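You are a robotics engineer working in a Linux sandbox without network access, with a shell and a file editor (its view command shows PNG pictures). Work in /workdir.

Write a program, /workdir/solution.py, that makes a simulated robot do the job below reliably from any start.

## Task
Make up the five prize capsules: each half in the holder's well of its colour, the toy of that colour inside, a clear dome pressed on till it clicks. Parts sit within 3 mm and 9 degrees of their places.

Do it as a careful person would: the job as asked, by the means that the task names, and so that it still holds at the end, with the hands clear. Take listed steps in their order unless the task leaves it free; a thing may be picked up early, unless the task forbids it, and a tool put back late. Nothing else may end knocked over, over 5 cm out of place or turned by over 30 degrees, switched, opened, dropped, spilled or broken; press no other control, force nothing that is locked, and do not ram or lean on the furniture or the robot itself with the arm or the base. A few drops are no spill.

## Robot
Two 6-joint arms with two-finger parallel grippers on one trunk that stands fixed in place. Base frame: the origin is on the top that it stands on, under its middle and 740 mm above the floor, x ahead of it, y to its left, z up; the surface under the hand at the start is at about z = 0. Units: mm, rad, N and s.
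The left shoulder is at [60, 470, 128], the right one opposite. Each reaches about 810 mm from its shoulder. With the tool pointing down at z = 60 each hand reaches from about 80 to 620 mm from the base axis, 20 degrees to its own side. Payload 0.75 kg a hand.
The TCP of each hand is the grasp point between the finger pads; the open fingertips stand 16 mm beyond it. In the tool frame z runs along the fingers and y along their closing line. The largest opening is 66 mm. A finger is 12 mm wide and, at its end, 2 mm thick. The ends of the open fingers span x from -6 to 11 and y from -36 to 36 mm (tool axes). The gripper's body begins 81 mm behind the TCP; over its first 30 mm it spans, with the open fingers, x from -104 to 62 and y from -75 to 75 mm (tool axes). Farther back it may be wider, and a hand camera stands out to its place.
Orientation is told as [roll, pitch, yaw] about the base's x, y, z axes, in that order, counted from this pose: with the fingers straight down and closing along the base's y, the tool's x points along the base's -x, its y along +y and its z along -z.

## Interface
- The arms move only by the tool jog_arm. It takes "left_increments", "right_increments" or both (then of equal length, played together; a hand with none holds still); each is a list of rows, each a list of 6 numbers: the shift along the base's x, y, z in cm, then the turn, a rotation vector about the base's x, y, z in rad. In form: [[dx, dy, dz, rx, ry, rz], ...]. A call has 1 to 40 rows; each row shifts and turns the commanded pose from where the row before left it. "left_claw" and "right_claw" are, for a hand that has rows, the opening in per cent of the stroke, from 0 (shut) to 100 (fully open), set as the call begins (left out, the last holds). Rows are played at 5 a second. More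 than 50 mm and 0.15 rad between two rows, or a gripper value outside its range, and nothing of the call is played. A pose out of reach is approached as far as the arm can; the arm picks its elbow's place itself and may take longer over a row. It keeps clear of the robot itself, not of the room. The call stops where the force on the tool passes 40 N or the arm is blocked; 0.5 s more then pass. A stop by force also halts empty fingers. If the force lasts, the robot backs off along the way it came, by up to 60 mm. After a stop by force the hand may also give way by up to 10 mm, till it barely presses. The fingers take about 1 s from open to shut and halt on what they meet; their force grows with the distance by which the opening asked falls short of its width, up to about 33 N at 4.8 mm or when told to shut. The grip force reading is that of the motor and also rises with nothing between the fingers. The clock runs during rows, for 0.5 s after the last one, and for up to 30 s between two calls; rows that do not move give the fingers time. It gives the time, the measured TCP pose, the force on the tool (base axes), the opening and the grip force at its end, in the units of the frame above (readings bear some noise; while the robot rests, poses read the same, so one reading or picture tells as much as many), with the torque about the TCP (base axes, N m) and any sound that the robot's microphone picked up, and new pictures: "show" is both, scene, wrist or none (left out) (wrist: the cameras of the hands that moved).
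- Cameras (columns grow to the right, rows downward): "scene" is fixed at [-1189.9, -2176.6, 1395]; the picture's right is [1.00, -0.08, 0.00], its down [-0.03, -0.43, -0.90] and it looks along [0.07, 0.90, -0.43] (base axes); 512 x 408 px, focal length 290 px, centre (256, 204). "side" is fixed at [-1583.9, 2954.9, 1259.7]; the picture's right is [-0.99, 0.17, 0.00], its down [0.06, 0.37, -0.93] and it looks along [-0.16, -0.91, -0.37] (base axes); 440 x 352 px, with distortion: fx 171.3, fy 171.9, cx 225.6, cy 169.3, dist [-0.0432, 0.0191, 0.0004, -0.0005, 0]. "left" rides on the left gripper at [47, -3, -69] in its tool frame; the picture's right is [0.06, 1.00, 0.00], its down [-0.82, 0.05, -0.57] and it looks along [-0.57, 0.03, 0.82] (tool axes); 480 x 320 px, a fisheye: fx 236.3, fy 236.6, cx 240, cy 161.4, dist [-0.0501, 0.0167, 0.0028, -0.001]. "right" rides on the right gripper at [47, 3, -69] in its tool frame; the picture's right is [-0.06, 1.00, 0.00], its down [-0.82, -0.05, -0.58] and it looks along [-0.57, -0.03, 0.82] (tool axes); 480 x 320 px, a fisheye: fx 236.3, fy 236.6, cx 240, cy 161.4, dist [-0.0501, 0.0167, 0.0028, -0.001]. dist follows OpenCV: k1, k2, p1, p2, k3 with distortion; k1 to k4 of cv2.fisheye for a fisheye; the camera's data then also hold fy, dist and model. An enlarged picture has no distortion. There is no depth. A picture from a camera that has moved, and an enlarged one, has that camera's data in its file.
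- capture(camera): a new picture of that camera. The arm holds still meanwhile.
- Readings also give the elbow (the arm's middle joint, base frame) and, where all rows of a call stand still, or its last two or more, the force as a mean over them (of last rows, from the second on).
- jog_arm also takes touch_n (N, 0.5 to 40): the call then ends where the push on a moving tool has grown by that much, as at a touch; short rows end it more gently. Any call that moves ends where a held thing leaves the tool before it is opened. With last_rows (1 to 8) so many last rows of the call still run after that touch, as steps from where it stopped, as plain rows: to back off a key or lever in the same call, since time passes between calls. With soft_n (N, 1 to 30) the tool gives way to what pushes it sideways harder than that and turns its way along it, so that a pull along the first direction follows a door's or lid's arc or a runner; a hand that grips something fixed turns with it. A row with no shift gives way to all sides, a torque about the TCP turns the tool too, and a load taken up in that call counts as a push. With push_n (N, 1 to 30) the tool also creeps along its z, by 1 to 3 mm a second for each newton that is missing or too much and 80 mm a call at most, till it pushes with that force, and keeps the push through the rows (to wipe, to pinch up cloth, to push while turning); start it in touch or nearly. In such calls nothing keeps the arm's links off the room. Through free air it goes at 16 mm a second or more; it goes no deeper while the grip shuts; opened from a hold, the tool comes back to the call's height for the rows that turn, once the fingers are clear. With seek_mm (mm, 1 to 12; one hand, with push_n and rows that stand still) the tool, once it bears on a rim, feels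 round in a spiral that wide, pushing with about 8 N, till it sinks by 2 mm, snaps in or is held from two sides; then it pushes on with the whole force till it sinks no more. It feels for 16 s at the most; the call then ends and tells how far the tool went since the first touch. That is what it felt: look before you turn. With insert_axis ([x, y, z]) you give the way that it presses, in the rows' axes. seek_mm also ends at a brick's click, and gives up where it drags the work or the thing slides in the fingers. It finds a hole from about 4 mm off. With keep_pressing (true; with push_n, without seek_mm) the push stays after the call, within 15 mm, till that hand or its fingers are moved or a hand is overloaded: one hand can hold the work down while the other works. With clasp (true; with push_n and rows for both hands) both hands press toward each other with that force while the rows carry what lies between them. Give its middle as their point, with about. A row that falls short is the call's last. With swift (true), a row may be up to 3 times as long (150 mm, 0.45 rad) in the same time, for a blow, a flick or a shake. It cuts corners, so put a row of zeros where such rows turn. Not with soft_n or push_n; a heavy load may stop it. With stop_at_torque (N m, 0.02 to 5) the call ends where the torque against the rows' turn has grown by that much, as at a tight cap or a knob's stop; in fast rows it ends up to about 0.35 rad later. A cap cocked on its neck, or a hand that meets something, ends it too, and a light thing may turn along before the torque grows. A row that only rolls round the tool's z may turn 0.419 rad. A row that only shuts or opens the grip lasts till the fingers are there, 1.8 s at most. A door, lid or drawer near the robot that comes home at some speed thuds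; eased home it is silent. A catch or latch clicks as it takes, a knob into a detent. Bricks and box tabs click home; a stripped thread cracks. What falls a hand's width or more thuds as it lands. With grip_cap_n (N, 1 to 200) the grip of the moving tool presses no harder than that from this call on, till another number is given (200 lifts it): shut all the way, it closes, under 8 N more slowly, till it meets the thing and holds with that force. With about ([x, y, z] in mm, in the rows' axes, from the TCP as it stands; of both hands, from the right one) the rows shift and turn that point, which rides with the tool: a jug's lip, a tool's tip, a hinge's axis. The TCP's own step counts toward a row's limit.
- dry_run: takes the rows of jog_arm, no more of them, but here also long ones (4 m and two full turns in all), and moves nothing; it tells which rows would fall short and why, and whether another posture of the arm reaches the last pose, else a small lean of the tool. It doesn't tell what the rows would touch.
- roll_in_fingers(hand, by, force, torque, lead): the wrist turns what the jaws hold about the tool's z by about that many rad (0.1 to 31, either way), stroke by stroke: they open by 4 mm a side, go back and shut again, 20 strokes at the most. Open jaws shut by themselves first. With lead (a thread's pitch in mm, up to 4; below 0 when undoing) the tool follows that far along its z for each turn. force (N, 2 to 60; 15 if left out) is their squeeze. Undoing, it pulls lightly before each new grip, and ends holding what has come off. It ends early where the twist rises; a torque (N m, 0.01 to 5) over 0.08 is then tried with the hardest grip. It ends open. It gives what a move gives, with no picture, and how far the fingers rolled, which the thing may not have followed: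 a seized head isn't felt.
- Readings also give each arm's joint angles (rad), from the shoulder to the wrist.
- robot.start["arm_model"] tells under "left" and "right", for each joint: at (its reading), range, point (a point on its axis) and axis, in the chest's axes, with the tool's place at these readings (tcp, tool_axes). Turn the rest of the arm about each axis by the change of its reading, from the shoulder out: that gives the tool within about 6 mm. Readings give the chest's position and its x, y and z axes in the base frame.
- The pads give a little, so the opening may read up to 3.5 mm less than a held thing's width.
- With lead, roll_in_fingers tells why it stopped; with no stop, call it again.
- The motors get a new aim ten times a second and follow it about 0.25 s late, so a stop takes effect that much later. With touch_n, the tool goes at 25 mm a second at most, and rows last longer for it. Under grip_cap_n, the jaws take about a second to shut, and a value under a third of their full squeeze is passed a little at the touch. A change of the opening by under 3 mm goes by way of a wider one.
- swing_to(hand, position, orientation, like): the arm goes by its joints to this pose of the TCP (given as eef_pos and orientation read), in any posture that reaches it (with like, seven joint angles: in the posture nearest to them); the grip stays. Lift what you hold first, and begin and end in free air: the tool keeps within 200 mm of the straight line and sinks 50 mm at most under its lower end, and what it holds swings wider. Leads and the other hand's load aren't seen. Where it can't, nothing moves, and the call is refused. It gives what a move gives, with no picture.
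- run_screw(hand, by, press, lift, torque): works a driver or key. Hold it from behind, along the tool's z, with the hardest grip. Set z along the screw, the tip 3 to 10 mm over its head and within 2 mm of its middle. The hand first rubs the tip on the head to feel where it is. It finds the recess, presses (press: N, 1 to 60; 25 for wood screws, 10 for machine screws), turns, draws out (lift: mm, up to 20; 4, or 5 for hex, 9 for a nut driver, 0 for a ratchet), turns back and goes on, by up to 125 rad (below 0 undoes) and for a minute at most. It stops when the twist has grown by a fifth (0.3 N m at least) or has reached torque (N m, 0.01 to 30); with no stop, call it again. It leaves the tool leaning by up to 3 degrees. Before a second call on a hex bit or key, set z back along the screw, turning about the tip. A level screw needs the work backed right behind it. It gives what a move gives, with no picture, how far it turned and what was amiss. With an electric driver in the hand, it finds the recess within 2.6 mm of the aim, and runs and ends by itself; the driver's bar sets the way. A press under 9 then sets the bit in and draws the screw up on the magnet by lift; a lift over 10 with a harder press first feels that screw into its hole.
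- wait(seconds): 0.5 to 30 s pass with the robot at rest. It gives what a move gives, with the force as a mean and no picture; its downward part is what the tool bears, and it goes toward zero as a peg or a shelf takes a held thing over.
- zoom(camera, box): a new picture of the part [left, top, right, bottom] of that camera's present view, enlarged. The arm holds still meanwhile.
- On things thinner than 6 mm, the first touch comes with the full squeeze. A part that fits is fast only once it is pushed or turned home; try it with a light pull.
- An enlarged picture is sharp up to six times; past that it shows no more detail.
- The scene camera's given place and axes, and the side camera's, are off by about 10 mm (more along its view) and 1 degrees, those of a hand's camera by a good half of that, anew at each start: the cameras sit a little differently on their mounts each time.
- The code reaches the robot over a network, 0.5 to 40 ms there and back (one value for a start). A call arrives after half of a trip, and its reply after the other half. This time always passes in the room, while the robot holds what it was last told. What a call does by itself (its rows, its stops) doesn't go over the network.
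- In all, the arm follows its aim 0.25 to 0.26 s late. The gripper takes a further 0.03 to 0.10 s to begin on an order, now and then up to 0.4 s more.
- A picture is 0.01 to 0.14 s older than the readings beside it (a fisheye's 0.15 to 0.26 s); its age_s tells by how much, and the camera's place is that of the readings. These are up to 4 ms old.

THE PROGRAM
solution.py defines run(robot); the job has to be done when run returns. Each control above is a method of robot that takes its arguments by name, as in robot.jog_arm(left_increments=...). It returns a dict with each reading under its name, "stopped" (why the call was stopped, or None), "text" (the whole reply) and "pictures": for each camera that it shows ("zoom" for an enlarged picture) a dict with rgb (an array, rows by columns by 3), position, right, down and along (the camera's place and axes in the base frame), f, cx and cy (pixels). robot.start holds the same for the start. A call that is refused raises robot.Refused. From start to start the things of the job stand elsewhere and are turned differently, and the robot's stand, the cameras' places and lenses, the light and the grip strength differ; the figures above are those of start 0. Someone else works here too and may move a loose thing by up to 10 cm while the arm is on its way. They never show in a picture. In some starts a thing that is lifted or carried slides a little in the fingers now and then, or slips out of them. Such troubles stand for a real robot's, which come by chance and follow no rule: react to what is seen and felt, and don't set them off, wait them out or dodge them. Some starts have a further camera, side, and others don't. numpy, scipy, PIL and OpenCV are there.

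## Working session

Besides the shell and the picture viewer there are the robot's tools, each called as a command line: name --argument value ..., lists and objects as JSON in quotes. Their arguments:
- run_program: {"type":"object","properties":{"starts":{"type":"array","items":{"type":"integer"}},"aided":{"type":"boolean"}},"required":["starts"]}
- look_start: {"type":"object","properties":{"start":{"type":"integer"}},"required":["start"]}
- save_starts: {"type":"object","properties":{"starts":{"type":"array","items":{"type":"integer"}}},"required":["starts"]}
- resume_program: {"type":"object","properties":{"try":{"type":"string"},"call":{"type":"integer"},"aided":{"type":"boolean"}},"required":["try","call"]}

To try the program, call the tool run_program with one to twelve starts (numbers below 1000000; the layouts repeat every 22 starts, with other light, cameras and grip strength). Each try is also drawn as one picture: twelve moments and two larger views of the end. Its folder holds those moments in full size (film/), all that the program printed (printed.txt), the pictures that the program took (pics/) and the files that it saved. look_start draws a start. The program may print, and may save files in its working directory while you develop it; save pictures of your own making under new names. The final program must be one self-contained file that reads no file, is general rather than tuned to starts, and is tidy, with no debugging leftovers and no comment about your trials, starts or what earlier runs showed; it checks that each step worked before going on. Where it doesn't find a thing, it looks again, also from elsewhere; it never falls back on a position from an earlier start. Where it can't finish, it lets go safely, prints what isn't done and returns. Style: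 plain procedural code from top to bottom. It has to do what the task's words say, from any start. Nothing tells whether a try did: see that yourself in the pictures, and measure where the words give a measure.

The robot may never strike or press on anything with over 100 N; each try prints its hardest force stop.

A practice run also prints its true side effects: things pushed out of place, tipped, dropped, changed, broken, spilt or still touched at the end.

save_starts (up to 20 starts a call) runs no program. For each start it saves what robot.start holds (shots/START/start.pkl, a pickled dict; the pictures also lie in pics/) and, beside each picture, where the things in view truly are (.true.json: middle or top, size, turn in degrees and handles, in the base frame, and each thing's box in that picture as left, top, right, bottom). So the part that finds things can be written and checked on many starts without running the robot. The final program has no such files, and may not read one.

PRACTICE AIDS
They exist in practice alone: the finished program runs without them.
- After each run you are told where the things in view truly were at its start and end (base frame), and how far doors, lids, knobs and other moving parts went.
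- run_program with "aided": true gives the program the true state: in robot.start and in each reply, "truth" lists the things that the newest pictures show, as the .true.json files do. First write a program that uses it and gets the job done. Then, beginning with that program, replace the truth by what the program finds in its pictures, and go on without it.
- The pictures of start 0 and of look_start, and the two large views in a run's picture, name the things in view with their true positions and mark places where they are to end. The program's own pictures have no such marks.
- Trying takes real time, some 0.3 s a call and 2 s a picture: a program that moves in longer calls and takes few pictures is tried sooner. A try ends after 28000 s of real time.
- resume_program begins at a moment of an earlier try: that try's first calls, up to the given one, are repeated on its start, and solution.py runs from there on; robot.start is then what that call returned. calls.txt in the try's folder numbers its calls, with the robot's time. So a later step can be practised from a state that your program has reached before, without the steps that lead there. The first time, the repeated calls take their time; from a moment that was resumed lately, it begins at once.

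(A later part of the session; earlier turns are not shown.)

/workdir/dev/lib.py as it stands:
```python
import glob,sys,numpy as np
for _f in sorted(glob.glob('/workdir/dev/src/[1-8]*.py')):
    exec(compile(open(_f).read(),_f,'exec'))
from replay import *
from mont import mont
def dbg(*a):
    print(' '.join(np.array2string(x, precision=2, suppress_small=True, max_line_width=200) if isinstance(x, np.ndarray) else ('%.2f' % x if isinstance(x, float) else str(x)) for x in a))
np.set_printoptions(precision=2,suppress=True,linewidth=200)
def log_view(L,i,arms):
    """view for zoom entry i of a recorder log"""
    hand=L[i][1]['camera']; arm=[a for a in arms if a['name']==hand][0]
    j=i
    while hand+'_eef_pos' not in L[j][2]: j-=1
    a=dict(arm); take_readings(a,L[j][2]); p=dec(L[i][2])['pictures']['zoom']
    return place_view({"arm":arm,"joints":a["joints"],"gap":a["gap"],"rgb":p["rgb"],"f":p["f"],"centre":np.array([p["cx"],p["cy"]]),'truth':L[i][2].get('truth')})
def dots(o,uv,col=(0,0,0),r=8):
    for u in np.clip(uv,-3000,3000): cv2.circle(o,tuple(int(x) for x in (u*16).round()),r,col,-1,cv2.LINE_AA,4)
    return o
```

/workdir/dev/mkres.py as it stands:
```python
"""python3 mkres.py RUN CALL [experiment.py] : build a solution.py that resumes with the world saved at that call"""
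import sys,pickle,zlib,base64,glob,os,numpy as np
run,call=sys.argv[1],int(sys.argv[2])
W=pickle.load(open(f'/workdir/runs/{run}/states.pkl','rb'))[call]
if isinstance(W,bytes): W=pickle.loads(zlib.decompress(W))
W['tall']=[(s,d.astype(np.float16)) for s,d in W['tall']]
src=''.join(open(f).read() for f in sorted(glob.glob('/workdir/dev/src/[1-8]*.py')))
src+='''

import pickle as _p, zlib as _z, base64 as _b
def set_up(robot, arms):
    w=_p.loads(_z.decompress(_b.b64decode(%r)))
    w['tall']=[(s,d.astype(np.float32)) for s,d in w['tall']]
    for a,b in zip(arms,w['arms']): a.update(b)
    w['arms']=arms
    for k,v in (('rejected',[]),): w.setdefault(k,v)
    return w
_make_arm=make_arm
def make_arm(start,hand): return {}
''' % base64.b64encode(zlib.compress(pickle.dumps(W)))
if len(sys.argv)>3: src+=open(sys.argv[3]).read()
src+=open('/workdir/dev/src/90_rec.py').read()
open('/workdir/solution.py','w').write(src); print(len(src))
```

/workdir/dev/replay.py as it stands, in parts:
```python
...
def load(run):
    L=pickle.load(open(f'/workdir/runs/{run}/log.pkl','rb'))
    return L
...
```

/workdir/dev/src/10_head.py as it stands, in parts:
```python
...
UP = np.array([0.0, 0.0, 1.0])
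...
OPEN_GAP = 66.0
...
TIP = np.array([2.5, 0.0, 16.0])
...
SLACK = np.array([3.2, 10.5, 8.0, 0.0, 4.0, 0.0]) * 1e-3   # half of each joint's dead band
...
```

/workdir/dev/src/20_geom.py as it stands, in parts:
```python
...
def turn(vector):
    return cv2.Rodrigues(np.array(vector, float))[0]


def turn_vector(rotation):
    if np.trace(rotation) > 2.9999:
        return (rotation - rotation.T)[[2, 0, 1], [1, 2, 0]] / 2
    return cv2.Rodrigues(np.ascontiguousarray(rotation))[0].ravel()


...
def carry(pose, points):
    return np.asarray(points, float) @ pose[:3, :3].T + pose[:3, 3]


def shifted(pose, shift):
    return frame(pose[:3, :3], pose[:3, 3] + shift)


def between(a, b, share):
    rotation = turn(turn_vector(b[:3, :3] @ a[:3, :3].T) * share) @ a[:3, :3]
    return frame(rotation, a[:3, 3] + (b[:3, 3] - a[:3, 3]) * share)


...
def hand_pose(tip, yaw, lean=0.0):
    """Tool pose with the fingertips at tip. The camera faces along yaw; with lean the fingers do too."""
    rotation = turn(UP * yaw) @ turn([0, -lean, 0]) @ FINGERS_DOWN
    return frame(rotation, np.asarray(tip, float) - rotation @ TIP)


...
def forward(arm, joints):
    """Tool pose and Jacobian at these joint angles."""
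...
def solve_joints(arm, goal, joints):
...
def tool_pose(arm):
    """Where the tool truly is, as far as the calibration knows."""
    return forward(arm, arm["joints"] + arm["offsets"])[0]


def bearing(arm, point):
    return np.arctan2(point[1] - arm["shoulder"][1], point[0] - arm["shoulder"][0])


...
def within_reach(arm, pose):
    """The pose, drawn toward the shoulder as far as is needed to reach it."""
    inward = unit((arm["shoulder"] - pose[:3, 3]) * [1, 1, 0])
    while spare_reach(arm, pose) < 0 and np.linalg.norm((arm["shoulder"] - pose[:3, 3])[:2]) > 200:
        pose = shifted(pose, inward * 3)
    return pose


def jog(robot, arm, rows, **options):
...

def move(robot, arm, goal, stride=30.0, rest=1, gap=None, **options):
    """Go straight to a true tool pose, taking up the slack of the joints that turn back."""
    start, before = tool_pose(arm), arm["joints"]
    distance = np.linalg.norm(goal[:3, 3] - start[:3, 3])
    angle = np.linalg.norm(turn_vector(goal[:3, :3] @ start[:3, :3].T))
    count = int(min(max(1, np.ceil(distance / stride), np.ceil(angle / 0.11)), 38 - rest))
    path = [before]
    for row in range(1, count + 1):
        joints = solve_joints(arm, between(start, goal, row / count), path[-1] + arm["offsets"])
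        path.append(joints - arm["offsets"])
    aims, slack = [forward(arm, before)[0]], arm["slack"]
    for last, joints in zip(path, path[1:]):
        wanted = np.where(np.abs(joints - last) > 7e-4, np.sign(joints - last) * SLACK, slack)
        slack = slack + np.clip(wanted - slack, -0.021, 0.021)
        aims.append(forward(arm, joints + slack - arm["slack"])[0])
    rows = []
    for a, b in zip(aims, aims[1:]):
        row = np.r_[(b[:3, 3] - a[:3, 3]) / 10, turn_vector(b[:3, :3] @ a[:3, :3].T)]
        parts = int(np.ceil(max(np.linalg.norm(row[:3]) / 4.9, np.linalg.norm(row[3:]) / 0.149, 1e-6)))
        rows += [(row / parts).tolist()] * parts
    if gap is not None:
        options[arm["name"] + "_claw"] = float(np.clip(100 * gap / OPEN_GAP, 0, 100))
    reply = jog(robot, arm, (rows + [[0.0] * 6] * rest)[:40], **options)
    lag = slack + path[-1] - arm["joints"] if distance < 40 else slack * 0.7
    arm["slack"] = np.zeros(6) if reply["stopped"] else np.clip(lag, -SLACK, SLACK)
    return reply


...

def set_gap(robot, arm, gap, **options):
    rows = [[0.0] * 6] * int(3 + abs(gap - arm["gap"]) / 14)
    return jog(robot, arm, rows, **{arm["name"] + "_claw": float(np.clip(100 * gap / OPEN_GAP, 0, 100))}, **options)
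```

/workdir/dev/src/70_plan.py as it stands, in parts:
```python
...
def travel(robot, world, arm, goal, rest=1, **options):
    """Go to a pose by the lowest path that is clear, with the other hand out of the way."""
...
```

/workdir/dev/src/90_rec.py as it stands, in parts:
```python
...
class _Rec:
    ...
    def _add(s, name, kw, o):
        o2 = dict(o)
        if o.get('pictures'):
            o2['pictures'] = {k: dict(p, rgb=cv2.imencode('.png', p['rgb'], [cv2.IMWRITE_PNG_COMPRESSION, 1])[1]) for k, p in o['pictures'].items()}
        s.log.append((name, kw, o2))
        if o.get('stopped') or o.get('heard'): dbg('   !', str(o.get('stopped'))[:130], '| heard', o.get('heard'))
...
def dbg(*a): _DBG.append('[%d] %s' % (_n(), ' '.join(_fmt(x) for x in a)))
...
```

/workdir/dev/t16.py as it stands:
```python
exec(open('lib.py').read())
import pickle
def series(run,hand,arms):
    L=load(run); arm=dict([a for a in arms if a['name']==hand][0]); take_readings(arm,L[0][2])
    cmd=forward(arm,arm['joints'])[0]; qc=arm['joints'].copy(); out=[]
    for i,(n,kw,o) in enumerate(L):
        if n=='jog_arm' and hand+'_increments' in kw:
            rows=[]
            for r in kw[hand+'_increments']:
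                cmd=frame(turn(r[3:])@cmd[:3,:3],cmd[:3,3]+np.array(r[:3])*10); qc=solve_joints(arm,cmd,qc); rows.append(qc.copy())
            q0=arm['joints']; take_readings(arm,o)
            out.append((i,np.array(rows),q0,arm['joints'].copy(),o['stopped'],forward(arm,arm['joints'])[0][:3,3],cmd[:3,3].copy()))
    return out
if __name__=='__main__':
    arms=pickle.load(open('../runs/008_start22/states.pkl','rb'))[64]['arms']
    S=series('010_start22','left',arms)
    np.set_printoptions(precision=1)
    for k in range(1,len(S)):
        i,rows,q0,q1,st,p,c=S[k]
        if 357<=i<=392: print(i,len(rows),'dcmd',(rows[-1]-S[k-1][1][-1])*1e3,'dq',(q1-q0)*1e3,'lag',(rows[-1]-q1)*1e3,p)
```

```bash
cd /workdir && cut -c1-200 runs/012_start22/dbg.txt | tail -n +3 | grep -v -e plan_grip -e 'fit_part ->' 
```

```text
[0] fit_part ========= toy red t=313
[3] measure_part -> True [481.4,253.2,0.] (( car [476.,255.,9.] -117.00 0))
[10] settle -> 2.10 spare 109
[12] measure_part -> True [481.1,253.1,0.] (( car [476.,255.,9.] -117.00 0))
[14] ends_of_held_toy -> [-12.8,13.8]
[15] grip_part -> left True {kind=toy colour=red hold=P[2.,0.,28.5]tilt0.2 gap=13.70 ends=[-12.8,13.8]}
[15] Traceback (most recent call last):
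  File "solution.py", line 1539, in run
    _run(r)
    ~~~~^^^
  File "solution.py", line 1433, in run
    if fit_part(robot, world, kind, well):
       ~~~~~~~~^^^^^^^^^^^^^^^^^^^^^^^^^^
  File "solution.py", line 1497, in g
    try: r = f(*a, **k)
             ~^^^^^^^^^
  File "solution.py", line 1393, in fit_part
    seat, yaw = line_up(robot, world, arm, well)
                ~~~~~~~^^^^^^^^^^^^^^^^^^^^^^^^^
  File "solution.py", line 1296, in line_up
    pose = watching_poses(world, arm, seat, yaw, height)[2 * attempt]
           ~~~~~~~~~~~~~~^^^^^^^^^^^^^^^^^^^^^^^^^^^^^^^
  File "solution.py", line 1270, in watching_poses
    held, view = arm["held"], dict(arm["wide"], arm=arm, gap=arm["gap"])
                                   ~~~^^^^^^^^
KeyError: 'wide'

[15] real 16.21 cpu 0.91
```

```bash
cd /workdir/dev && python3 - <<'E'
def sub(f,a,b,n=1):
    s=open('/workdir/dev/'+f).read(); assert s.count(a)>=1,(f,a); open('/workdir/dev/'+f,'w').write(s.replace(a,b) if n==0 else s.replace(a,b,n))
sub('mkres.py',"(('rejected',[]),)","(('not domes',[]),)")
sub('mkres.py',"    w['arms']=arms\n","    w['arms']=arms\n    for a in arms: a.setdefault('wide',WIDE)\n")
import pickle
L=pickle.load(open('/workdir/runs/008_start22/log.pkl','rb')); p=L[260][2]['pictures']['zoom']; print(p['f'],p['cx'],p['cy'])
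sub('mkres.py',"_make_arm=make_arm","WIDE={'f':%r,'centre':np.array([%r,%r])}\n_make_arm=make_arm"%(float(p['f']),float(p['cx']),float(p['cy'])))
E
cat > t18.py <<'E'
exec(open('t16.py').read().split("if __name__")[0])
arms=pickle.load(open('../runs/008_start22/states.pkl','rb'))[64]['arms']
np.set_printoptions(precision=1)
for run,lo,hi in (('012_start22',0,20),('008_start22',229,240),('008_start22',264,273),('008_start22',343,352)):
  S=series(run,'left',arms)
  for k in range(1,len(S)):
    i,rows,q0,q1,st,p,c=S[k]
    if lo<=i<=hi: print(i,len(rows),'dcmd',(rows[-1]-S[k-1][1][-1])*1e3,'dq',(q1-q0)*1e3,'lag',(rows[-1]-q1)*1e3,p)
E
python3 t18.py
```

```text
181.8 239.8 242.9
4 10 dcmd [ -23.2 -132.8  392.9  -43.1 -289.6 -970.2] dq [  -31.8   -93.2   341.8    -8.5  -220.6 -1009. ] lag [ 19.8  -1.6  57.2 -61.5 -86.2  45.9] [477.2 252.   45.8]
5 2 dcmd [ 10.5  -5.2  17.4 -21.6 -27.3  21.6] dq [  8.3  -7.9  20.2 -20.8 -30.5  14.9] lag [ 22.    1.   54.5 -62.3 -83.1  52.6] [477.7 251.3  44.3]
6 5 dcmd [ -6.5  47.1  16.    0.6 -42.    5.4] dq [ -2.3  15.5  25.4   0.8 -44.2   7.6] lag [ 17.8  32.6  45.  -62.6 -80.8  50.4] [477.2 252.1  29.9]
7 2 dcmd [ -1.3  13.9 -14.6   1.    0.1  -4.9] dq [-1.8 13.2 -1.5 -0.6  0.1 -0.1] lag [ 18.4  33.3  31.9 -61.  -80.9  45.5] [476.9 253.4  24.1]
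8 2 dcmd [ 6.3  0.3 -5.2  1.4 -0.6 -4.6] dq [ 1.8  1.5 -2.1 -0.1 -2.6 -1.2] lag [ 22.9  32.1  28.7 -59.5 -78.8  42.1] [477.4 252.1  23.9]
9 2 dcmd [ -6.3 -22.5  -0.9   1.1   2.8  -3.1] dq [  0.   -0.6 -10.6   0.4   6.   -9.5] lag [ 16.6  10.1  38.4 -58.8 -82.1  48.5] [479.4 250.9  27. ]
10 2 dcmd [-0.9  0.6 14.7  0.8 -7.2  6.8] dq [-1.9  0.5  1.9 -0.1 -5.2  2.4] lag [ 17.6  10.1  51.2 -57.9 -84.1  52.9] [480.1 251.5  26.2]
11 1 dcmd [0. 0. 0. 0. 0. 0.] dq [ 0.1 -0.3  0.5 -0.  -0.2  0.1] lag [ 17.5  10.4  50.7 -57.9 -83.9  52.8] [480.  251.5  26.2]
13 6 dcmd [0. 0. 0. 0. 0. 0.] dq [ 0.2 -0.7  2.8  0.  -0.4  5.4] lag [ 17.3  11.1  47.9 -57.9 -83.5  47.4] [479.3 251.8  25.8]
15 3 dcmd [ -0.  -25.6 -31.2   1.6  47.1  -2.9] dq [ -2.5 -12.2 -23.4   6.7  39.7  -2.8] lag [ 19.8  -2.3  40.1 -62.9 -76.2  47.3] [480.1 251.8  37.9]
230 4 dcmd [-118.6  -49.8   20.1   30.6   22.6 -117.8] dq [-117.5  -11.5   -3.1   28.6   35.2 -122. ] lag [  7.9 -25.7 -14.3 -12.7   2.6   9.6] [315.7 -76.9  81.7]
231 3 dcmd [  9.3  37.1   8.1   1.  -43.5   4.3] dq [ 11.1   3.6  14.9   2.1 -46.5   3.3] lag [  6.1   7.8 -21.1 -13.9   5.6  10.7] [311.4 -85.7  76. ]
232 3 dcmd [ -7.1  20.1  18.9  -1.  -10.2  -0.1] dq [-4.1 26.2 14.5  1.3 -4.7  0.2] lag [  3.1   1.8 -16.8 -16.1   0.1  10.4] [312.1 -81.5  55.4]
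233 2 dcmd [ -3.  -20.3  -1.2  -2.5 -13.   -0.4] dq [ -3.6   0.6  -1.3  -1.5 -13.7  -1.5] lag [  3.7 -19.  -16.7 -17.1   0.7  11.4] [315.4 -83.2  55.9]
234 2 dcmd [ 0.6 -6.3 14.2 -0.9  7.9  0.8] dq [-0.6 -4.  13.5 -0.8 11.   2.9] lag [  5.  -21.3 -15.9 -17.2  -2.4   9.3] [314.2 -78.7  53.6]
235 3 dcmd [  1.2   0.2 -19.1  -0.1  -6.9  -2.1] dq [  0.3  -2.8  -4.4  -0.5 -16.1  -0.4] lag [  5.9 -18.4 -30.6 -16.8   6.7   7.6] [315.7 -82.7  57.2]
236 2 dcmd [ 4.5 18.2 -2.8  0.6  6.4 -1.5] dq [  0.7   4.2 -10.6   1.7   5.8  -4.4] lag [  9.7  -4.4 -22.8 -17.9   7.3  10.4] [315.3 -83.6  57.9]
237 2 dcmd [  0.4 -20.3  14.7  -1.3   3.3   2.7] dq [ 0.4 -4.7 12.3 -1.3 -2.5  0.9] lag [  9.7 -20.  -20.3 -18.   13.1  12.2] [314.7 -82.1  56.8]
238 2 dcmd [ -0.1  19.5 -13.1   0.    3.9   2. ] dq [ 1.8  1.3  0.4 -0.   3.3 -0.6] lag [  7.8  -1.8 -33.8 -17.9  13.7  14.8] [313.4 -81.8  55.8]
239 9 dcmd [ -1.9  -0.7  68.1  -0.1 -66.8   4.3] dq [  0.6   0.7  27.2  -1.4 -38.8   3.2] lag [  5.3  -3.3   7.1 -16.6 -14.3  15.9] [313.9 -83.8  47.6]
240 3 dcmd [0. 0. 0. 0. 0. 0.] dq [ -0.1  -2.6  21.1   1.8 -18.7   0.1] lag [  5.4  -0.7 -14.  -18.4   4.4  15.9] [313.3 -83.4  42.7]
264 4 dcmd [172.3 -63.3  87.3  -6.1 -36.4 161.1] dq [168.5 -42.4  74.6  -2.7 -32.1 150.6] lag [ 13.6 -18.8   5.2 -20.6  -8.6  27. ] [328.  181.4  81.9]
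265 2 dcmd [ -6.8  23.7  18.3  -1.7 -26.8  10.2] dq [ -0.   -0.4  22.1  -4.3 -31.8  18. ] lag [  6.8   5.3   1.5 -18.   -3.6  19.2] [327.8 182.3  76.1]
266 2 dcmd [ -1.4  14.1   7.9   2.7 -15.3  -8.2] dq [ -1.6  12.9   7.1   0.9 -13.   -0.3] lag [  7.    6.6   2.3 -16.2  -5.9  11.2] [327.7 182.9  69.1]
267 2 dcmd [  0.2   7.1   0.1   1.7 -12.3  -7.9] dq [ -3.2   7.4   2.2   2.2 -13.3 -13.6] lag [ 10.5   6.3   0.2 -16.6  -4.9  17. ] [329.1 182.3  65.5]
268 2 dcmd [  6.1  -0.2 -10.   -0.2   8.2   5.2] dq [5.  0.9 0.3 0.1 6.4 4.2] lag [ 11.6   5.2 -10.1 -17.   -3.1  18. ] [326.8 182.1  65.1]
269 2 dcmd [ -6.3 -20.5  -2.3  -0.9  -8.2   1.8] dq [-3.7  0.2 -2.6  0.  -0.1 -3.7] lag [  9.  -15.5  -9.8 -17.9 -11.3  23.4] [328.4 182.4  65.7]
270 2 dcmd [ 6.4 -1.2  0.1 -0.6 -1.1  5. ] dq [ 0.4 -0.7 -2.4  0.2 -1.8  0.5] lag [ 14.9 -16.   -7.3 -18.7 -10.6  27.9] [329.  181.3  66.6]
271 2 dcmd [ 1.8 -1.1 15.9 -0.5  1.1  4.4] dq [ 2.5 -2.   8.2 -0.1 -6.7 12.5] lag [ 14.2 -15.1   0.4 -19.1  -2.7  19.8] [327.4 181.6  65.2]
272 2 dcmd [ -6.6  20.7 -15.5  -0.1   7.   -8.6] dq [-4.   1.6 -3.5 -0.1  4.7 -9.6] lag [ 11.5   4.  -11.6 -19.1  -0.5  20.8] [328.7 182.6  65.5]
273 10 dcmd [  3.1  28.1  40.3  -0.9 -59.9   2.9] dq [  2.1  26.3  24.4   0.6 -50.8   1. ] lag [ 12.6   5.9   4.3 -20.7  -9.6  22.6] [327.4 181.7  48.6]
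343 4 dcmd [-117.3   27.4   -3.   -44.   -60.2 -103.6] dq [-116.9    1.1    9.9  -42.5  -55.3 -102.6] lag [  9.    4.9 -16.3 -17.5  -9.    8.3] [324.6  48.6  77.1]
344 2 dcmd [11.2 15.6 -4.8 -4.4 -4.3  0.1] dq [ 9.8 13.4 -3.  -5.  -4.8 -3.5] lag [ 10.4   7.1 -18.  -17.   -8.5  11.9] [321.8  45.5  71.4]
345 2 dcmd [ -6.3   4.4  25.3   0.5 -13.7   4.2] dq [ -1.6   4.   12.4  -0.2 -18.4   0.9] lag [  5.8   7.5  -5.1 -16.3  -3.8  15.2] [322.4  45.9  65.8]
346 2 dcmd [ -2.2   4.1   6.8   0.6 -10.8   3.1] dq [ 0.1  3.8  4.2 -0.4 -6.4  5.1] lag [  3.5   7.7  -2.4 -15.3  -8.3  13.2] [322.3  46.   62.7]
347 2 dcmd [-2.3  0.1 -0.1  1.2  8.  -2.4] dq [-4.8  1.9  4.3  2.2  2.5 -0.6] lag [  5.9   5.9  -6.8 -16.3  -2.7  11.4] [323.1  48.7  60.5]
348 2 dcmd [  6.4 -21.  -15.7  -1.4  -8.3  -1.4] dq [  2.9   0.9 -13.    0.5   1.5  -2.5] lag [  9.4 -16.   -9.5 -18.2 -12.5  12.6] [323.4  45.   63.7]
349 2 dcmd [-0.4 -3.2 16.4 -1.5 -2.3  0.9] dq [ -0.1  -1.3  12.6  -0.  -13.4  -0.4] lag [  9.2 -17.9  -5.8 -19.6  -1.4  13.9] [323.   45.7  60.7]
350 2 dcmd [ -0.3  -0.9 -16.7  -1.6  11.3   1.1] dq [ 0.3 -0.6 -9.2 -0.6 14.9  0.6] lag [  8.5 -18.1 -13.3 -20.5  -4.9  14.3] [322.9  46.   63.7]
351 2 dcmd [-0.6 -1.4 16.7 -0.8 -8.1  0.9] dq [-0.1  0.9 -1.6  0.2 -0.3 -0.1] lag [  8.  -20.4   5.  -21.6 -12.8  15.3] [323.1  45.6  63.7]
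352 7 dcmd [ -0.6  27.9  24.3  -1.1 -29.6   1.4] dq [ -0.5   1.3  35.1  -1.8 -35.8  -0.3] lag [  7.8   6.2  -5.9 -20.8  -6.6  16.9] [321.9  48.4  53. ]
```

```bash
cd /workdir/dev && python3 - <<'E'
def sub(f,a,b,n=1):
    s=open('/workdir/dev/src/'+f).read(); assert s.count(a)>=1,(f,a); open('/workdir/dev/src/'+f,'w').write(s.replace(a,b) if n==0 else s.replace(a,b,n))
s=open('/workdir/dev/src/20_geom.py').read()
a=s.index('def move(robot'); b=s.index('def set_gap')
s=s[:a]+'''def follow(robot, arm, path, rest=1, gap=None, **options):
    """Go through these joint readings, taking up the slack of the joints that turn back."""
    aims, slack = [forward(arm, arm["joints"])[0]], arm["slack"]
    for last, joints in zip([arm["joints"]] + path, path):
        wanted = np.where(np.abs(joints - last) > 7e-4, np.sign(joints - last) * SLACK, slack)
        slack = slack + np.clip(wanted - slack, -0.021, 0.021)
        aims.append(forward(arm, joints + slack - arm["slack"])[0])
    rows = []
    for a, b in zip(aims, aims[1:]):
        row = np.r_[(b[:3, 3] - a[:3, 3]) / 10, turn_vector(b[:3, :3] @ a[:3, :3].T)]
        parts = int(np.ceil(max(np.linalg.norm(row[:3]) / 4.9, np.linalg.norm(row[3:]) / 0.149, 1e-6)))
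        rows += [(row / parts).tolist()] * parts
    if gap is not None:
        options[arm["name"] + "_claw"] = float(np.clip(100 * gap / OPEN_GAP, 0, 100))
    short = np.abs(path[-1] - arm["joints"]).max() < 0.15
    reply = jog(robot, arm, (rows + [[0.0] * 6] * rest)[:40], **options)
    lag = slack + path[-1] - arm["joints"] if short else slack * 0.7
    arm["slack"] = np.zeros(6) if reply["stopped"] else np.clip(lag, -SLACK, SLACK)
    return reply


def move(robot, arm, goal, stride=30.0, rest=1, **options):
    """Go straight to a true tool pose."""
    start = tool_pose(arm)
    distance = np.linalg.norm(goal[:3, 3] - start[:3, 3])
    angle = np.linalg.norm(turn_vector(goal[:3, :3] @ start[:3, :3].T))
    count = int(min(max(1, np.ceil(distance / stride), np.ceil(angle / 0.11)), 38 - rest))
    path = [arm["joints"]]
    for row in range(1, count + 1):
        joints = solve_joints(arm, between(start, goal, row / count), path[-1] + arm["offsets"])
        path.append(joints - arm["offsets"])
    return follow(robot, arm, path[1:], rest, **options)


def tip_error(arm, goal):
    return carry(goal, TIP) - carry(tool_pose(arm), TIP)


def trim(robot, arm, goal):
    """Shift the fingertips sideways to a pose by the wrist alone, which has little slack."""
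    pose, jacobian = forward(arm, arm["joints"] + arm["offsets"])
    slopes = jacobian[:3, 3:5].T + np.cross(jacobian[3:, 3:5].T, pose[:3, :3] @ TIP)
    change = np.linalg.solve(slopes[:, :2].T, tip_error(arm, goal)[:2])
    change = np.where(np.abs(change) > 1.5e-3, np.clip(change, -0.02, 0.02), 0.0)
    follow(robot, arm, [arm["joints"] + np.r_[0, 0, 0, change, 0]])


def settle(robot, arm, goal, tolerance=0.8, tries=6):
    """Creep up on a pose until the fingertips are within tolerance. Gives the error left."""
    for attempt in range(tries + 1):
        error = np.linalg.norm((carry(tool_pose(arm), TIP) - carry(goal, TIP)) * [1, 1, 0.5])
        if error < tolerance or attempt == tries:
            return error
        move(robot, arm, goal, stride=6.0)


'''+s[b:]
open('/workdir/dev/src/20_geom.py','w').write(s)
E
cat > x3.py <<'E'
def run(robot):
    arms=[{},{}]; world=set_up(robot,arms); rng=np.random.default_rng(1)
    for arm,spots in ((arms[0],((324,180,0),(323,48,0),(322,-17,.14),(200,-20,0))),(arms[1],((320,-84,0),(322,-17,0),(250,-250,0)))):
        for x,y,lean in spots:
            g0=hand_pose([x,y,70],bearing(arm,[x,y]),lean)
            travel(robot,world,arm,shifted(g0,UP*40))
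            for rep in range(4):
                g=shifted(g0,np.r_[rng.uniform(-5,5,2),0]); a=rng.uniform(0,6.28)
                move(robot,arm,within_reach(arm,shifted(g,[45*np.cos(a),45*np.sin(a),28])),rest=0); move(robot,arm,shifted(g,UP*28),20.,0)
                move(robot,arm,shifted(g,UP*9),stride=8.); e=[tip_error(arm,g)+UP*9]
                if rep%2: move(robot,arm,g,stride=4.)
                else: move(robot,arm,shifted(tool_pose(arm),tip_error(arm,g)*[0,0,1]),stride=4.)
                e.append(tip_error(arm,g))
                for k in range(4):
                    if np.linalg.norm(e[-1][:2])<.6: break
                    trim(robot,arm,g); e.append(tip_error(arm,g))
                move(robot,arm,shifted(tool_pose(arm),-UP*5),stride=2.); f=[tip_error(arm,g)-UP*5]
                R=turn(UP*bearing(arm,[x,y]))
                dbg(arm,(x,y),rep%2,*[v@R for v in e],'| down',*[v@R for v in f])
E
sed -i "s/^_trace('settle'.*/_trace('settle', after=lambda r, ro, arm, goal, *a: [r, 'spare %d' % spare_reach(arm, goal)])/" src/90_rec.py
python3 mkres.py 008_start22 243 x3.py
```

```text
168111
```

resume_program --try "008_start22" --call 243

```text
start 22: the program ran to its end; ended at 555 s after 209 calls; force stops 0; side effects: none; picture: runs/013_start22/film.png
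truly, at the start (base frame, mm): capsule holder middle [317.0, 51.0, 14.0], turned -91.0 degrees; capsule half middle [414.0, -278.0, 16.0], turned -11.0 degrees; toy car middle [476.0, 255.0, 9.0], turned -117.0 degrees; capsule half middle [442.0, -43.0, 16.0], turned 50.0 degrees; toy duck middle [259.0, -158.0, 11.0], turned 98.0 degrees; capsule half middle [490.0, 66.0, 16.0], turned -153.0 degrees; toy frog middle [409.0, 38.0, 9.0], turned -46.0 degrees; capsule half middle [300.0, 426.0, 16.0], turned -7.0 degrees; toy die middle [527.0, 149.0, 10.0], turned 111.0 degrees; capsule half middle [225.0, 303.0, 16.0], turned -10.0 degrees; toy pig middle [280.0, -208.0, 10.0], turned 96.0 degrees; capsule dome middle [319.0, -293.0, 13.0], turned 67.0 degrees; capsule dome middle [531.0, -104.0, 13.0], turned 146.0 degrees; capsule dome middle [495.0, -186.0, 13.0], turned -22.0 degrees; capsule dome middle [438.0, 458.0, 13.0], turned -170.0 degrees; capsule dome middle [474.0, 316.0, 13.0], turned -80.0 degrees
truly, at the end (base frame, mm): capsule holder middle [317.0, 51.0, 14.0], turned -91.0 degrees; capsule half middle [320.0, 183.0, 28.0], turned 62.0 degrees; toy car middle [476.0, 255.0, 9.0], turned -117.0 degrees; capsule half middle [318.0, 117.0, 28.0], turned 68.0 degrees; toy duck middle [259.0, -158.0, 11.0], turned 98.0 degrees; capsule half middle [317.0, 51.0, 28.0], turned -169.0 degrees; toy frog middle [409.0, 38.0, 9.0], turned -46.0 degrees; capsule half middle [316.0, -14.0, 28.0], turned -58.0 degrees; toy die middle [527.0, 149.0, 10.0], turned 111.0 degrees; capsule half middle [314.0, -81.0, 28.0], turned -29.0 degrees; toy pig middle [280.0, -208.0, 10.0], turned 96.0 degrees; capsule dome middle [319.0, -293.0, 13.0], turned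 67.0 degrees; capsule dome middle [531.0, -104.0, 13.0], turned 146.0 degrees; capsule dome middle [495.0, -186.0, 13.0], turned -22.0 degrees; capsule dome middle [438.0, 458.0, 13.0], turned -170.0 degrees; capsule dome middle [474.0, 316.0, 13.0], turned -80.0 degrees
```

```bash
cd /workdir && cut -c1-200 runs/013_start22/dbg.txt | tail -n +3
```

```text
[6] left (324 180) 0 [0.2,-0.2,-0.7] [0.2,-0.5,1.1] | down [0.4,-0.4,2.]
[12] left (324 180) 1 [0.1,-0.9,0.7] [0.7,0.2,2.1] [-0.3,0.1,2.7] | down [0.6,0.1,4.7]
[21] left (324 180) 0 [-0.4,1.7,-0.5] [-0.3,1.8,1.] [0.4,0.8,1.7] [-0.,-1.1,2.4] [0.1,-1.,2.7] [0.2,1.3,2.8] | down [1.1,1.6,3.9]
[27] left (324 180) 1 [-0.1,0.3,-0.4] [-0.1,0.9,1.3] [0.,0.2,1.9] | down [0.4,-0.1,2.8]
[37] left (323 48) 0 [-0.1,1.,0.6] [-0.5,1.4,0.2] [2.3,-0.2,2.8] [0.8,-0.3,2.9] [-1.3,-0.2,3.1] [-1.1,-0.2,3.4] | down [0.6,-0.2,5.9]
[43] left (323 48) 1 [-0.6,3.2,0.1] [0.1,1.,1.6] [0.6,-0.1,2.] | down [1.4,-1.,6.1]
[50] left (323 48) 0 [2.1,1.3,-0.] [4.5,1.1,1.] [-1.5,1.2,1.6] [-0.3,-0.4,3.] | down [3.3,-0.5,5.1]
[58] left (323 48) 1 [0.1,-0.6,-1.7] [0.5,-0.5,-4.7] [-1.2,0.5,-4.1] [-0.7,-0.6,-3.4] [0.5,-0.2,-3.2] | down [3.4,0.2,-0.1]
[68] left (322 -17) 0 [0.3,0.1,0.8] [0.9,0.2,0.4] [1.1,0.6,5.3] [0.8,0.6,5.3] [-0.6,-0.4,5.4] [0.2,0.7,5.3] | down [-1.2,0.6,7.4]
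[77] left (322 -17) 1 [0.5,-1.8,-1.9] [1.6,0.4,-0.4] [-1.2,-0.,-0.1] [1.1,0.,-0.1] [-1.4,-0.3,-0.3] [0.5,0.1,0.1] | down [2.4,-0.3,0.8]
[83] left (322 -17) 0 [1.,-2.1,0.2] [1.3,-1.3,-0.] [-0.,-0.3,0.4] | down [1.6,0.2,2.7]
[92] left (322 -17) 1 [1.3,-1.,-1.4] [2.4,-1.4,-1.8] [-1.9,0.,-2.] [-1.8,-0.,-1.8] [2.,0.2,-0.6] [2.2,0.2,-0.5] | down [3.3,-0.1,-0.]
[102] left (200 -20) 0 [-0.2,-0.9,0.1] [-0.5,-0.5,1.9] [1.4,-0.,4.1] [1.7,-0.1,5.1] [-1.8,0.3,5.7] [-1.7,-0.1,5.8] | down [0.3,0.2,8.]
[108] left (200 -20) 1 [1.3,-0.,-1.4] [0.8,0.,-4.2] [-0.5,-0.,-2.9] | down [1.3,-0.7,-0.1]
[115] left (200 -20) 0 [1.2,0.5,1.4] [3.5,0.8,0.3] [-1.3,-0.,1.] [0.2,-0.2,3.] | down [1.8,-0.3,2.1]
[121] left (200 -20) 1 [1.1,1.8,-1.6] [0.7,0.3,-2.5] [0.1,-0.,0.2] | down [1.4,-0.3,2.9]
[133] right (320 -84) 0 [1.1,-0.6,1.2] [2.1,-0.4,3.2] [1.2,0.1,5.8] [-0.9,0.,5.9] [-0.7,0.,6.4] [-0.2,-0.,6.5] | down [1.9,-0.1,9.8]
[142] right (320 -84) 1 [1.9,-0.1,0.4] [1.,0.4,3.1] [-1.5,0.4,3.8] [-1.2,0.3,4.] [2.5,-1.,4.1] [0.7,-0.6,4.5] | down [0.9,0.5,5.6]
[150] right (320 -84) 0 [0.8,0.8,1.] [2.,1.,0.7] [0.2,0.7,2.7] [0.1,0.6,2.9] [0.,0.,3.] | down [1.5,-0.,5.]
[156] right (320 -84) 1 [1.3,0.6,-0.4] [2.,0.3,2.1] [0.1,-0.1,3.3] | down [1.2,-0.1,6.3]
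[163] right (322 -17) 0 [0.8,-0.8,2.] [1.7,-1.,2.8] [-0.4,-0.4,5.4] | down [-0.4,-0.4,6.5]
[169] right (322 -17) 1 [1.6,-3.5,2.9] [2.7,-1.,-0.3] [0.1,0.5,0.3] | down [3.,1.6,2.6]
[176] right (322 -17) 0 [0.5,-0.9,1.3] [0.6,-1.1,1.9] [0.8,-1.1,3.2] [0.4,0.2,4.8] | down [1.2,0.2,8.1]
[182] right (322 -17) 1 [1.5,-0.2,0.6] [3.4,-0.4,4.6] [0.4,0.1,6.2] | down [2.2,-0.1,9.6]
[190] right (250 -250) 0 [1.1,-0.2,0.9] [1.,-0.1,1.5] [-0.9,-0.1,2.9] [0.3,0.1,3.1] | down [-0.1,0.1,4.]
[197] right (250 -250) 1 [2.2,-0.4,1.1] [2.3,-0.4,1.2] [1.1,-0.1,2.8] [-0.,0.2,3.4] | down [0.9,0.1,5.7]
[204] right (250 -250) 0 [0.5,-0.1,0.2] [0.4,-0.5,0.6] [0.6,-0.6,1.3] [0.3,-0.3,1.8] | down [-0.1,-0.4,2.5]
[209] right (250 -250) 1 [1.3,0.6,0.8] [-0.1,-0.6,1.] | down [0.7,-0.4,3.3]
[209] real 175.80 cpu 1.27
```

```bash
cd /workdir/dev; ls -la . src; cat build.sh; wc -l src/*.py; ls /workdir /workdir/runs
```

```text
.:
total 24680
drwxr-xr-x 3 agent agent     4096 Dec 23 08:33 .
drwxr-xr-x 9 agent agent     4096 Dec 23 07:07 ..
-rw-r--r-- 1 agent agent  1903312 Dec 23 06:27 005_start0.fit
-rw-r--r-- 1 agent agent  1903288 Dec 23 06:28 005_start13.fit
-rw-r--r-- 1 agent agent  1903424 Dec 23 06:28 005_start5.fit
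-rw-r--r-- 1 agent agent      187 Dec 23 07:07 build.sh
-rw-r--r-- 1 agent agent     1967 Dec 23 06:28 cal.py
-rw-r--r-- 1 agent agent     1492 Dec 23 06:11 e2.py
-rw-r--r-- 1 agent agent     1580 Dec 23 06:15 e3.py
-rw-r--r-- 1 agent agent      763 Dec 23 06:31 fin.py
-rw-r--r-- 1 agent agent     2124 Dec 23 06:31 fin2.py
-rw-r--r-- 1 agent agent      970 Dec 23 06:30 fr.py
-rw-r--r-- 1 agent agent     1212 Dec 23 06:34 fr2.py
-rw-r--r-- 1 agent agent     1162 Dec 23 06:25 geo.py
-rw-r--r-- 1 agent agent     1873 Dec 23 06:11 head.py
-rw-r--r-- 1 agent agent     4228 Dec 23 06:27 hfit.py
-rw-r--r-- 1 agent agent     1112 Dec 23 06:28 kin.py
-rw-r--r-- 1 agent agent     1036 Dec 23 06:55 lib.py
-rw-r--r-- 1 agent agent     1161 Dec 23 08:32 mkres.py
-rw-r--r-- 1 agent agent      780 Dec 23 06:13 mont.py
-rw-r--r-- 1 agent agent      672 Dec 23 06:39 replay.py
-rw-r--r-- 1 agent agent 19379390 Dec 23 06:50 s22.pkl
drwxr-xr-x 2 agent agent     4096 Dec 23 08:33 src
-rw-r--r-- 1 agent agent      462 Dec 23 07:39 states.py
-rw-r--r-- 1 agent agent      986 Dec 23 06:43 t1.py
-rw-r--r-- 1 agent agent      668 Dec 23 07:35 t10.py
-rw-r--r-- 1 agent agent      194 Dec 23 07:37 t11.py
-rw-r--r-- 1 agent agent     1864 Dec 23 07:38 t12.py
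-rw-r--r-- 1 agent agent     1639 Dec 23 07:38 t13.py
-rw-r--r-- 1 agent agent     1919 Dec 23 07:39 t14.py
-rw-r--r-- 1 agent agent      892 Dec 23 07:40 t15.py
-rw-r--r-- 1 agent agent     1086 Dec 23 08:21 t16.py
-rw-r--r-- 1 agent agent     1086 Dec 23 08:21 t17.py
-rw-r--r-- 1 agent agent      473 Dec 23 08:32 t18.py
-rw-r--r-- 1 agent agent      526 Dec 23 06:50 t2.py
-rw-r--r-- 1 agent agent     2174 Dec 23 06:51 t3.py
-rw-r--r-- 1 agent agent      473 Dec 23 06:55 t4.py
-rw-r--r-- 1 agent agent      569 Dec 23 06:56 t5.py
-rw-r--r-- 1 agent agent     1703 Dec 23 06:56 t6.py
-rw-r--r-- 1 agent agent     1338 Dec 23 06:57 t7.py
-rw-r--r-- 1 agent agent     1209 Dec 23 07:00 t8.py
-rw-r--r-- 1 agent agent     1249 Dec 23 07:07 t9.py
-rw-r--r-- 1 agent agent     2166 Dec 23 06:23 vis.py
-rw-r--r-- 1 agent agent     3892 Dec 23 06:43 x1.py
-rw-r--r-- 1 agent agent     3319 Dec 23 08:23 x2.py
-rw-r--r-- 1 agent agent     1287 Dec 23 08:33 x3.py

src:
total 100
drwxr-xr-x 2 agent agent  4096 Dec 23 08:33 .
drwxr-xr-x 3 agent agent  4096 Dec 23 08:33 ..
-rw-r--r-- 1 agent agent  2538 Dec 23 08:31 10_head.py
-rw-r--r-- 1 agent agent  8614 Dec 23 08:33 20_geom.py
-rw-r--r-- 1 agent agent  5340 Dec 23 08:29 30_view.py
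-rw-r--r-- 1 agent agent 14036 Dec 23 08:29 40_holder.py
-rw-r--r-- 1 agent agent  5756 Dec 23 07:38 50_parts.py
-rw-r--r-- 1 agent agent  7916 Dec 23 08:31 60_map.py
-rw-r--r-- 1 agent agent  6663 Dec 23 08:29 70_plan.py
-rw-r--r-- 1 agent agent 18893 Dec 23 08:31 80_job.py
-rw-r--r-- 1 agent agent  4936 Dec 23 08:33 90_rec.py
cd /workdir/dev
if [ "$1" = final ]; then cat src/[1-8]*.py > ../solution.py; else cat src/[1-8]*.py src/90_rec.py > ../solution.py; fi
python3 -m py_compile ../solution.py && echo built
   59 src/10_head.py
  218 src/20_geom.py
  117 src/30_view.py
  271 src/40_holder.py
  106 src/50_parts.py
  144 src/60_map.py
  137 src/70_plan.py
  413 src/80_job.py
   87 src/90_rec.py
 1552 total
/workdir:
__pycache__
dev
pics
runs
shots
solution.py
start0
v

/workdir/runs:
003_start0
004_start22
005_start0
005_start13
005_start5
006_start22
007_start22
008_start22
009_start22
010_start22
011_start22
012_start22
013_start22
```

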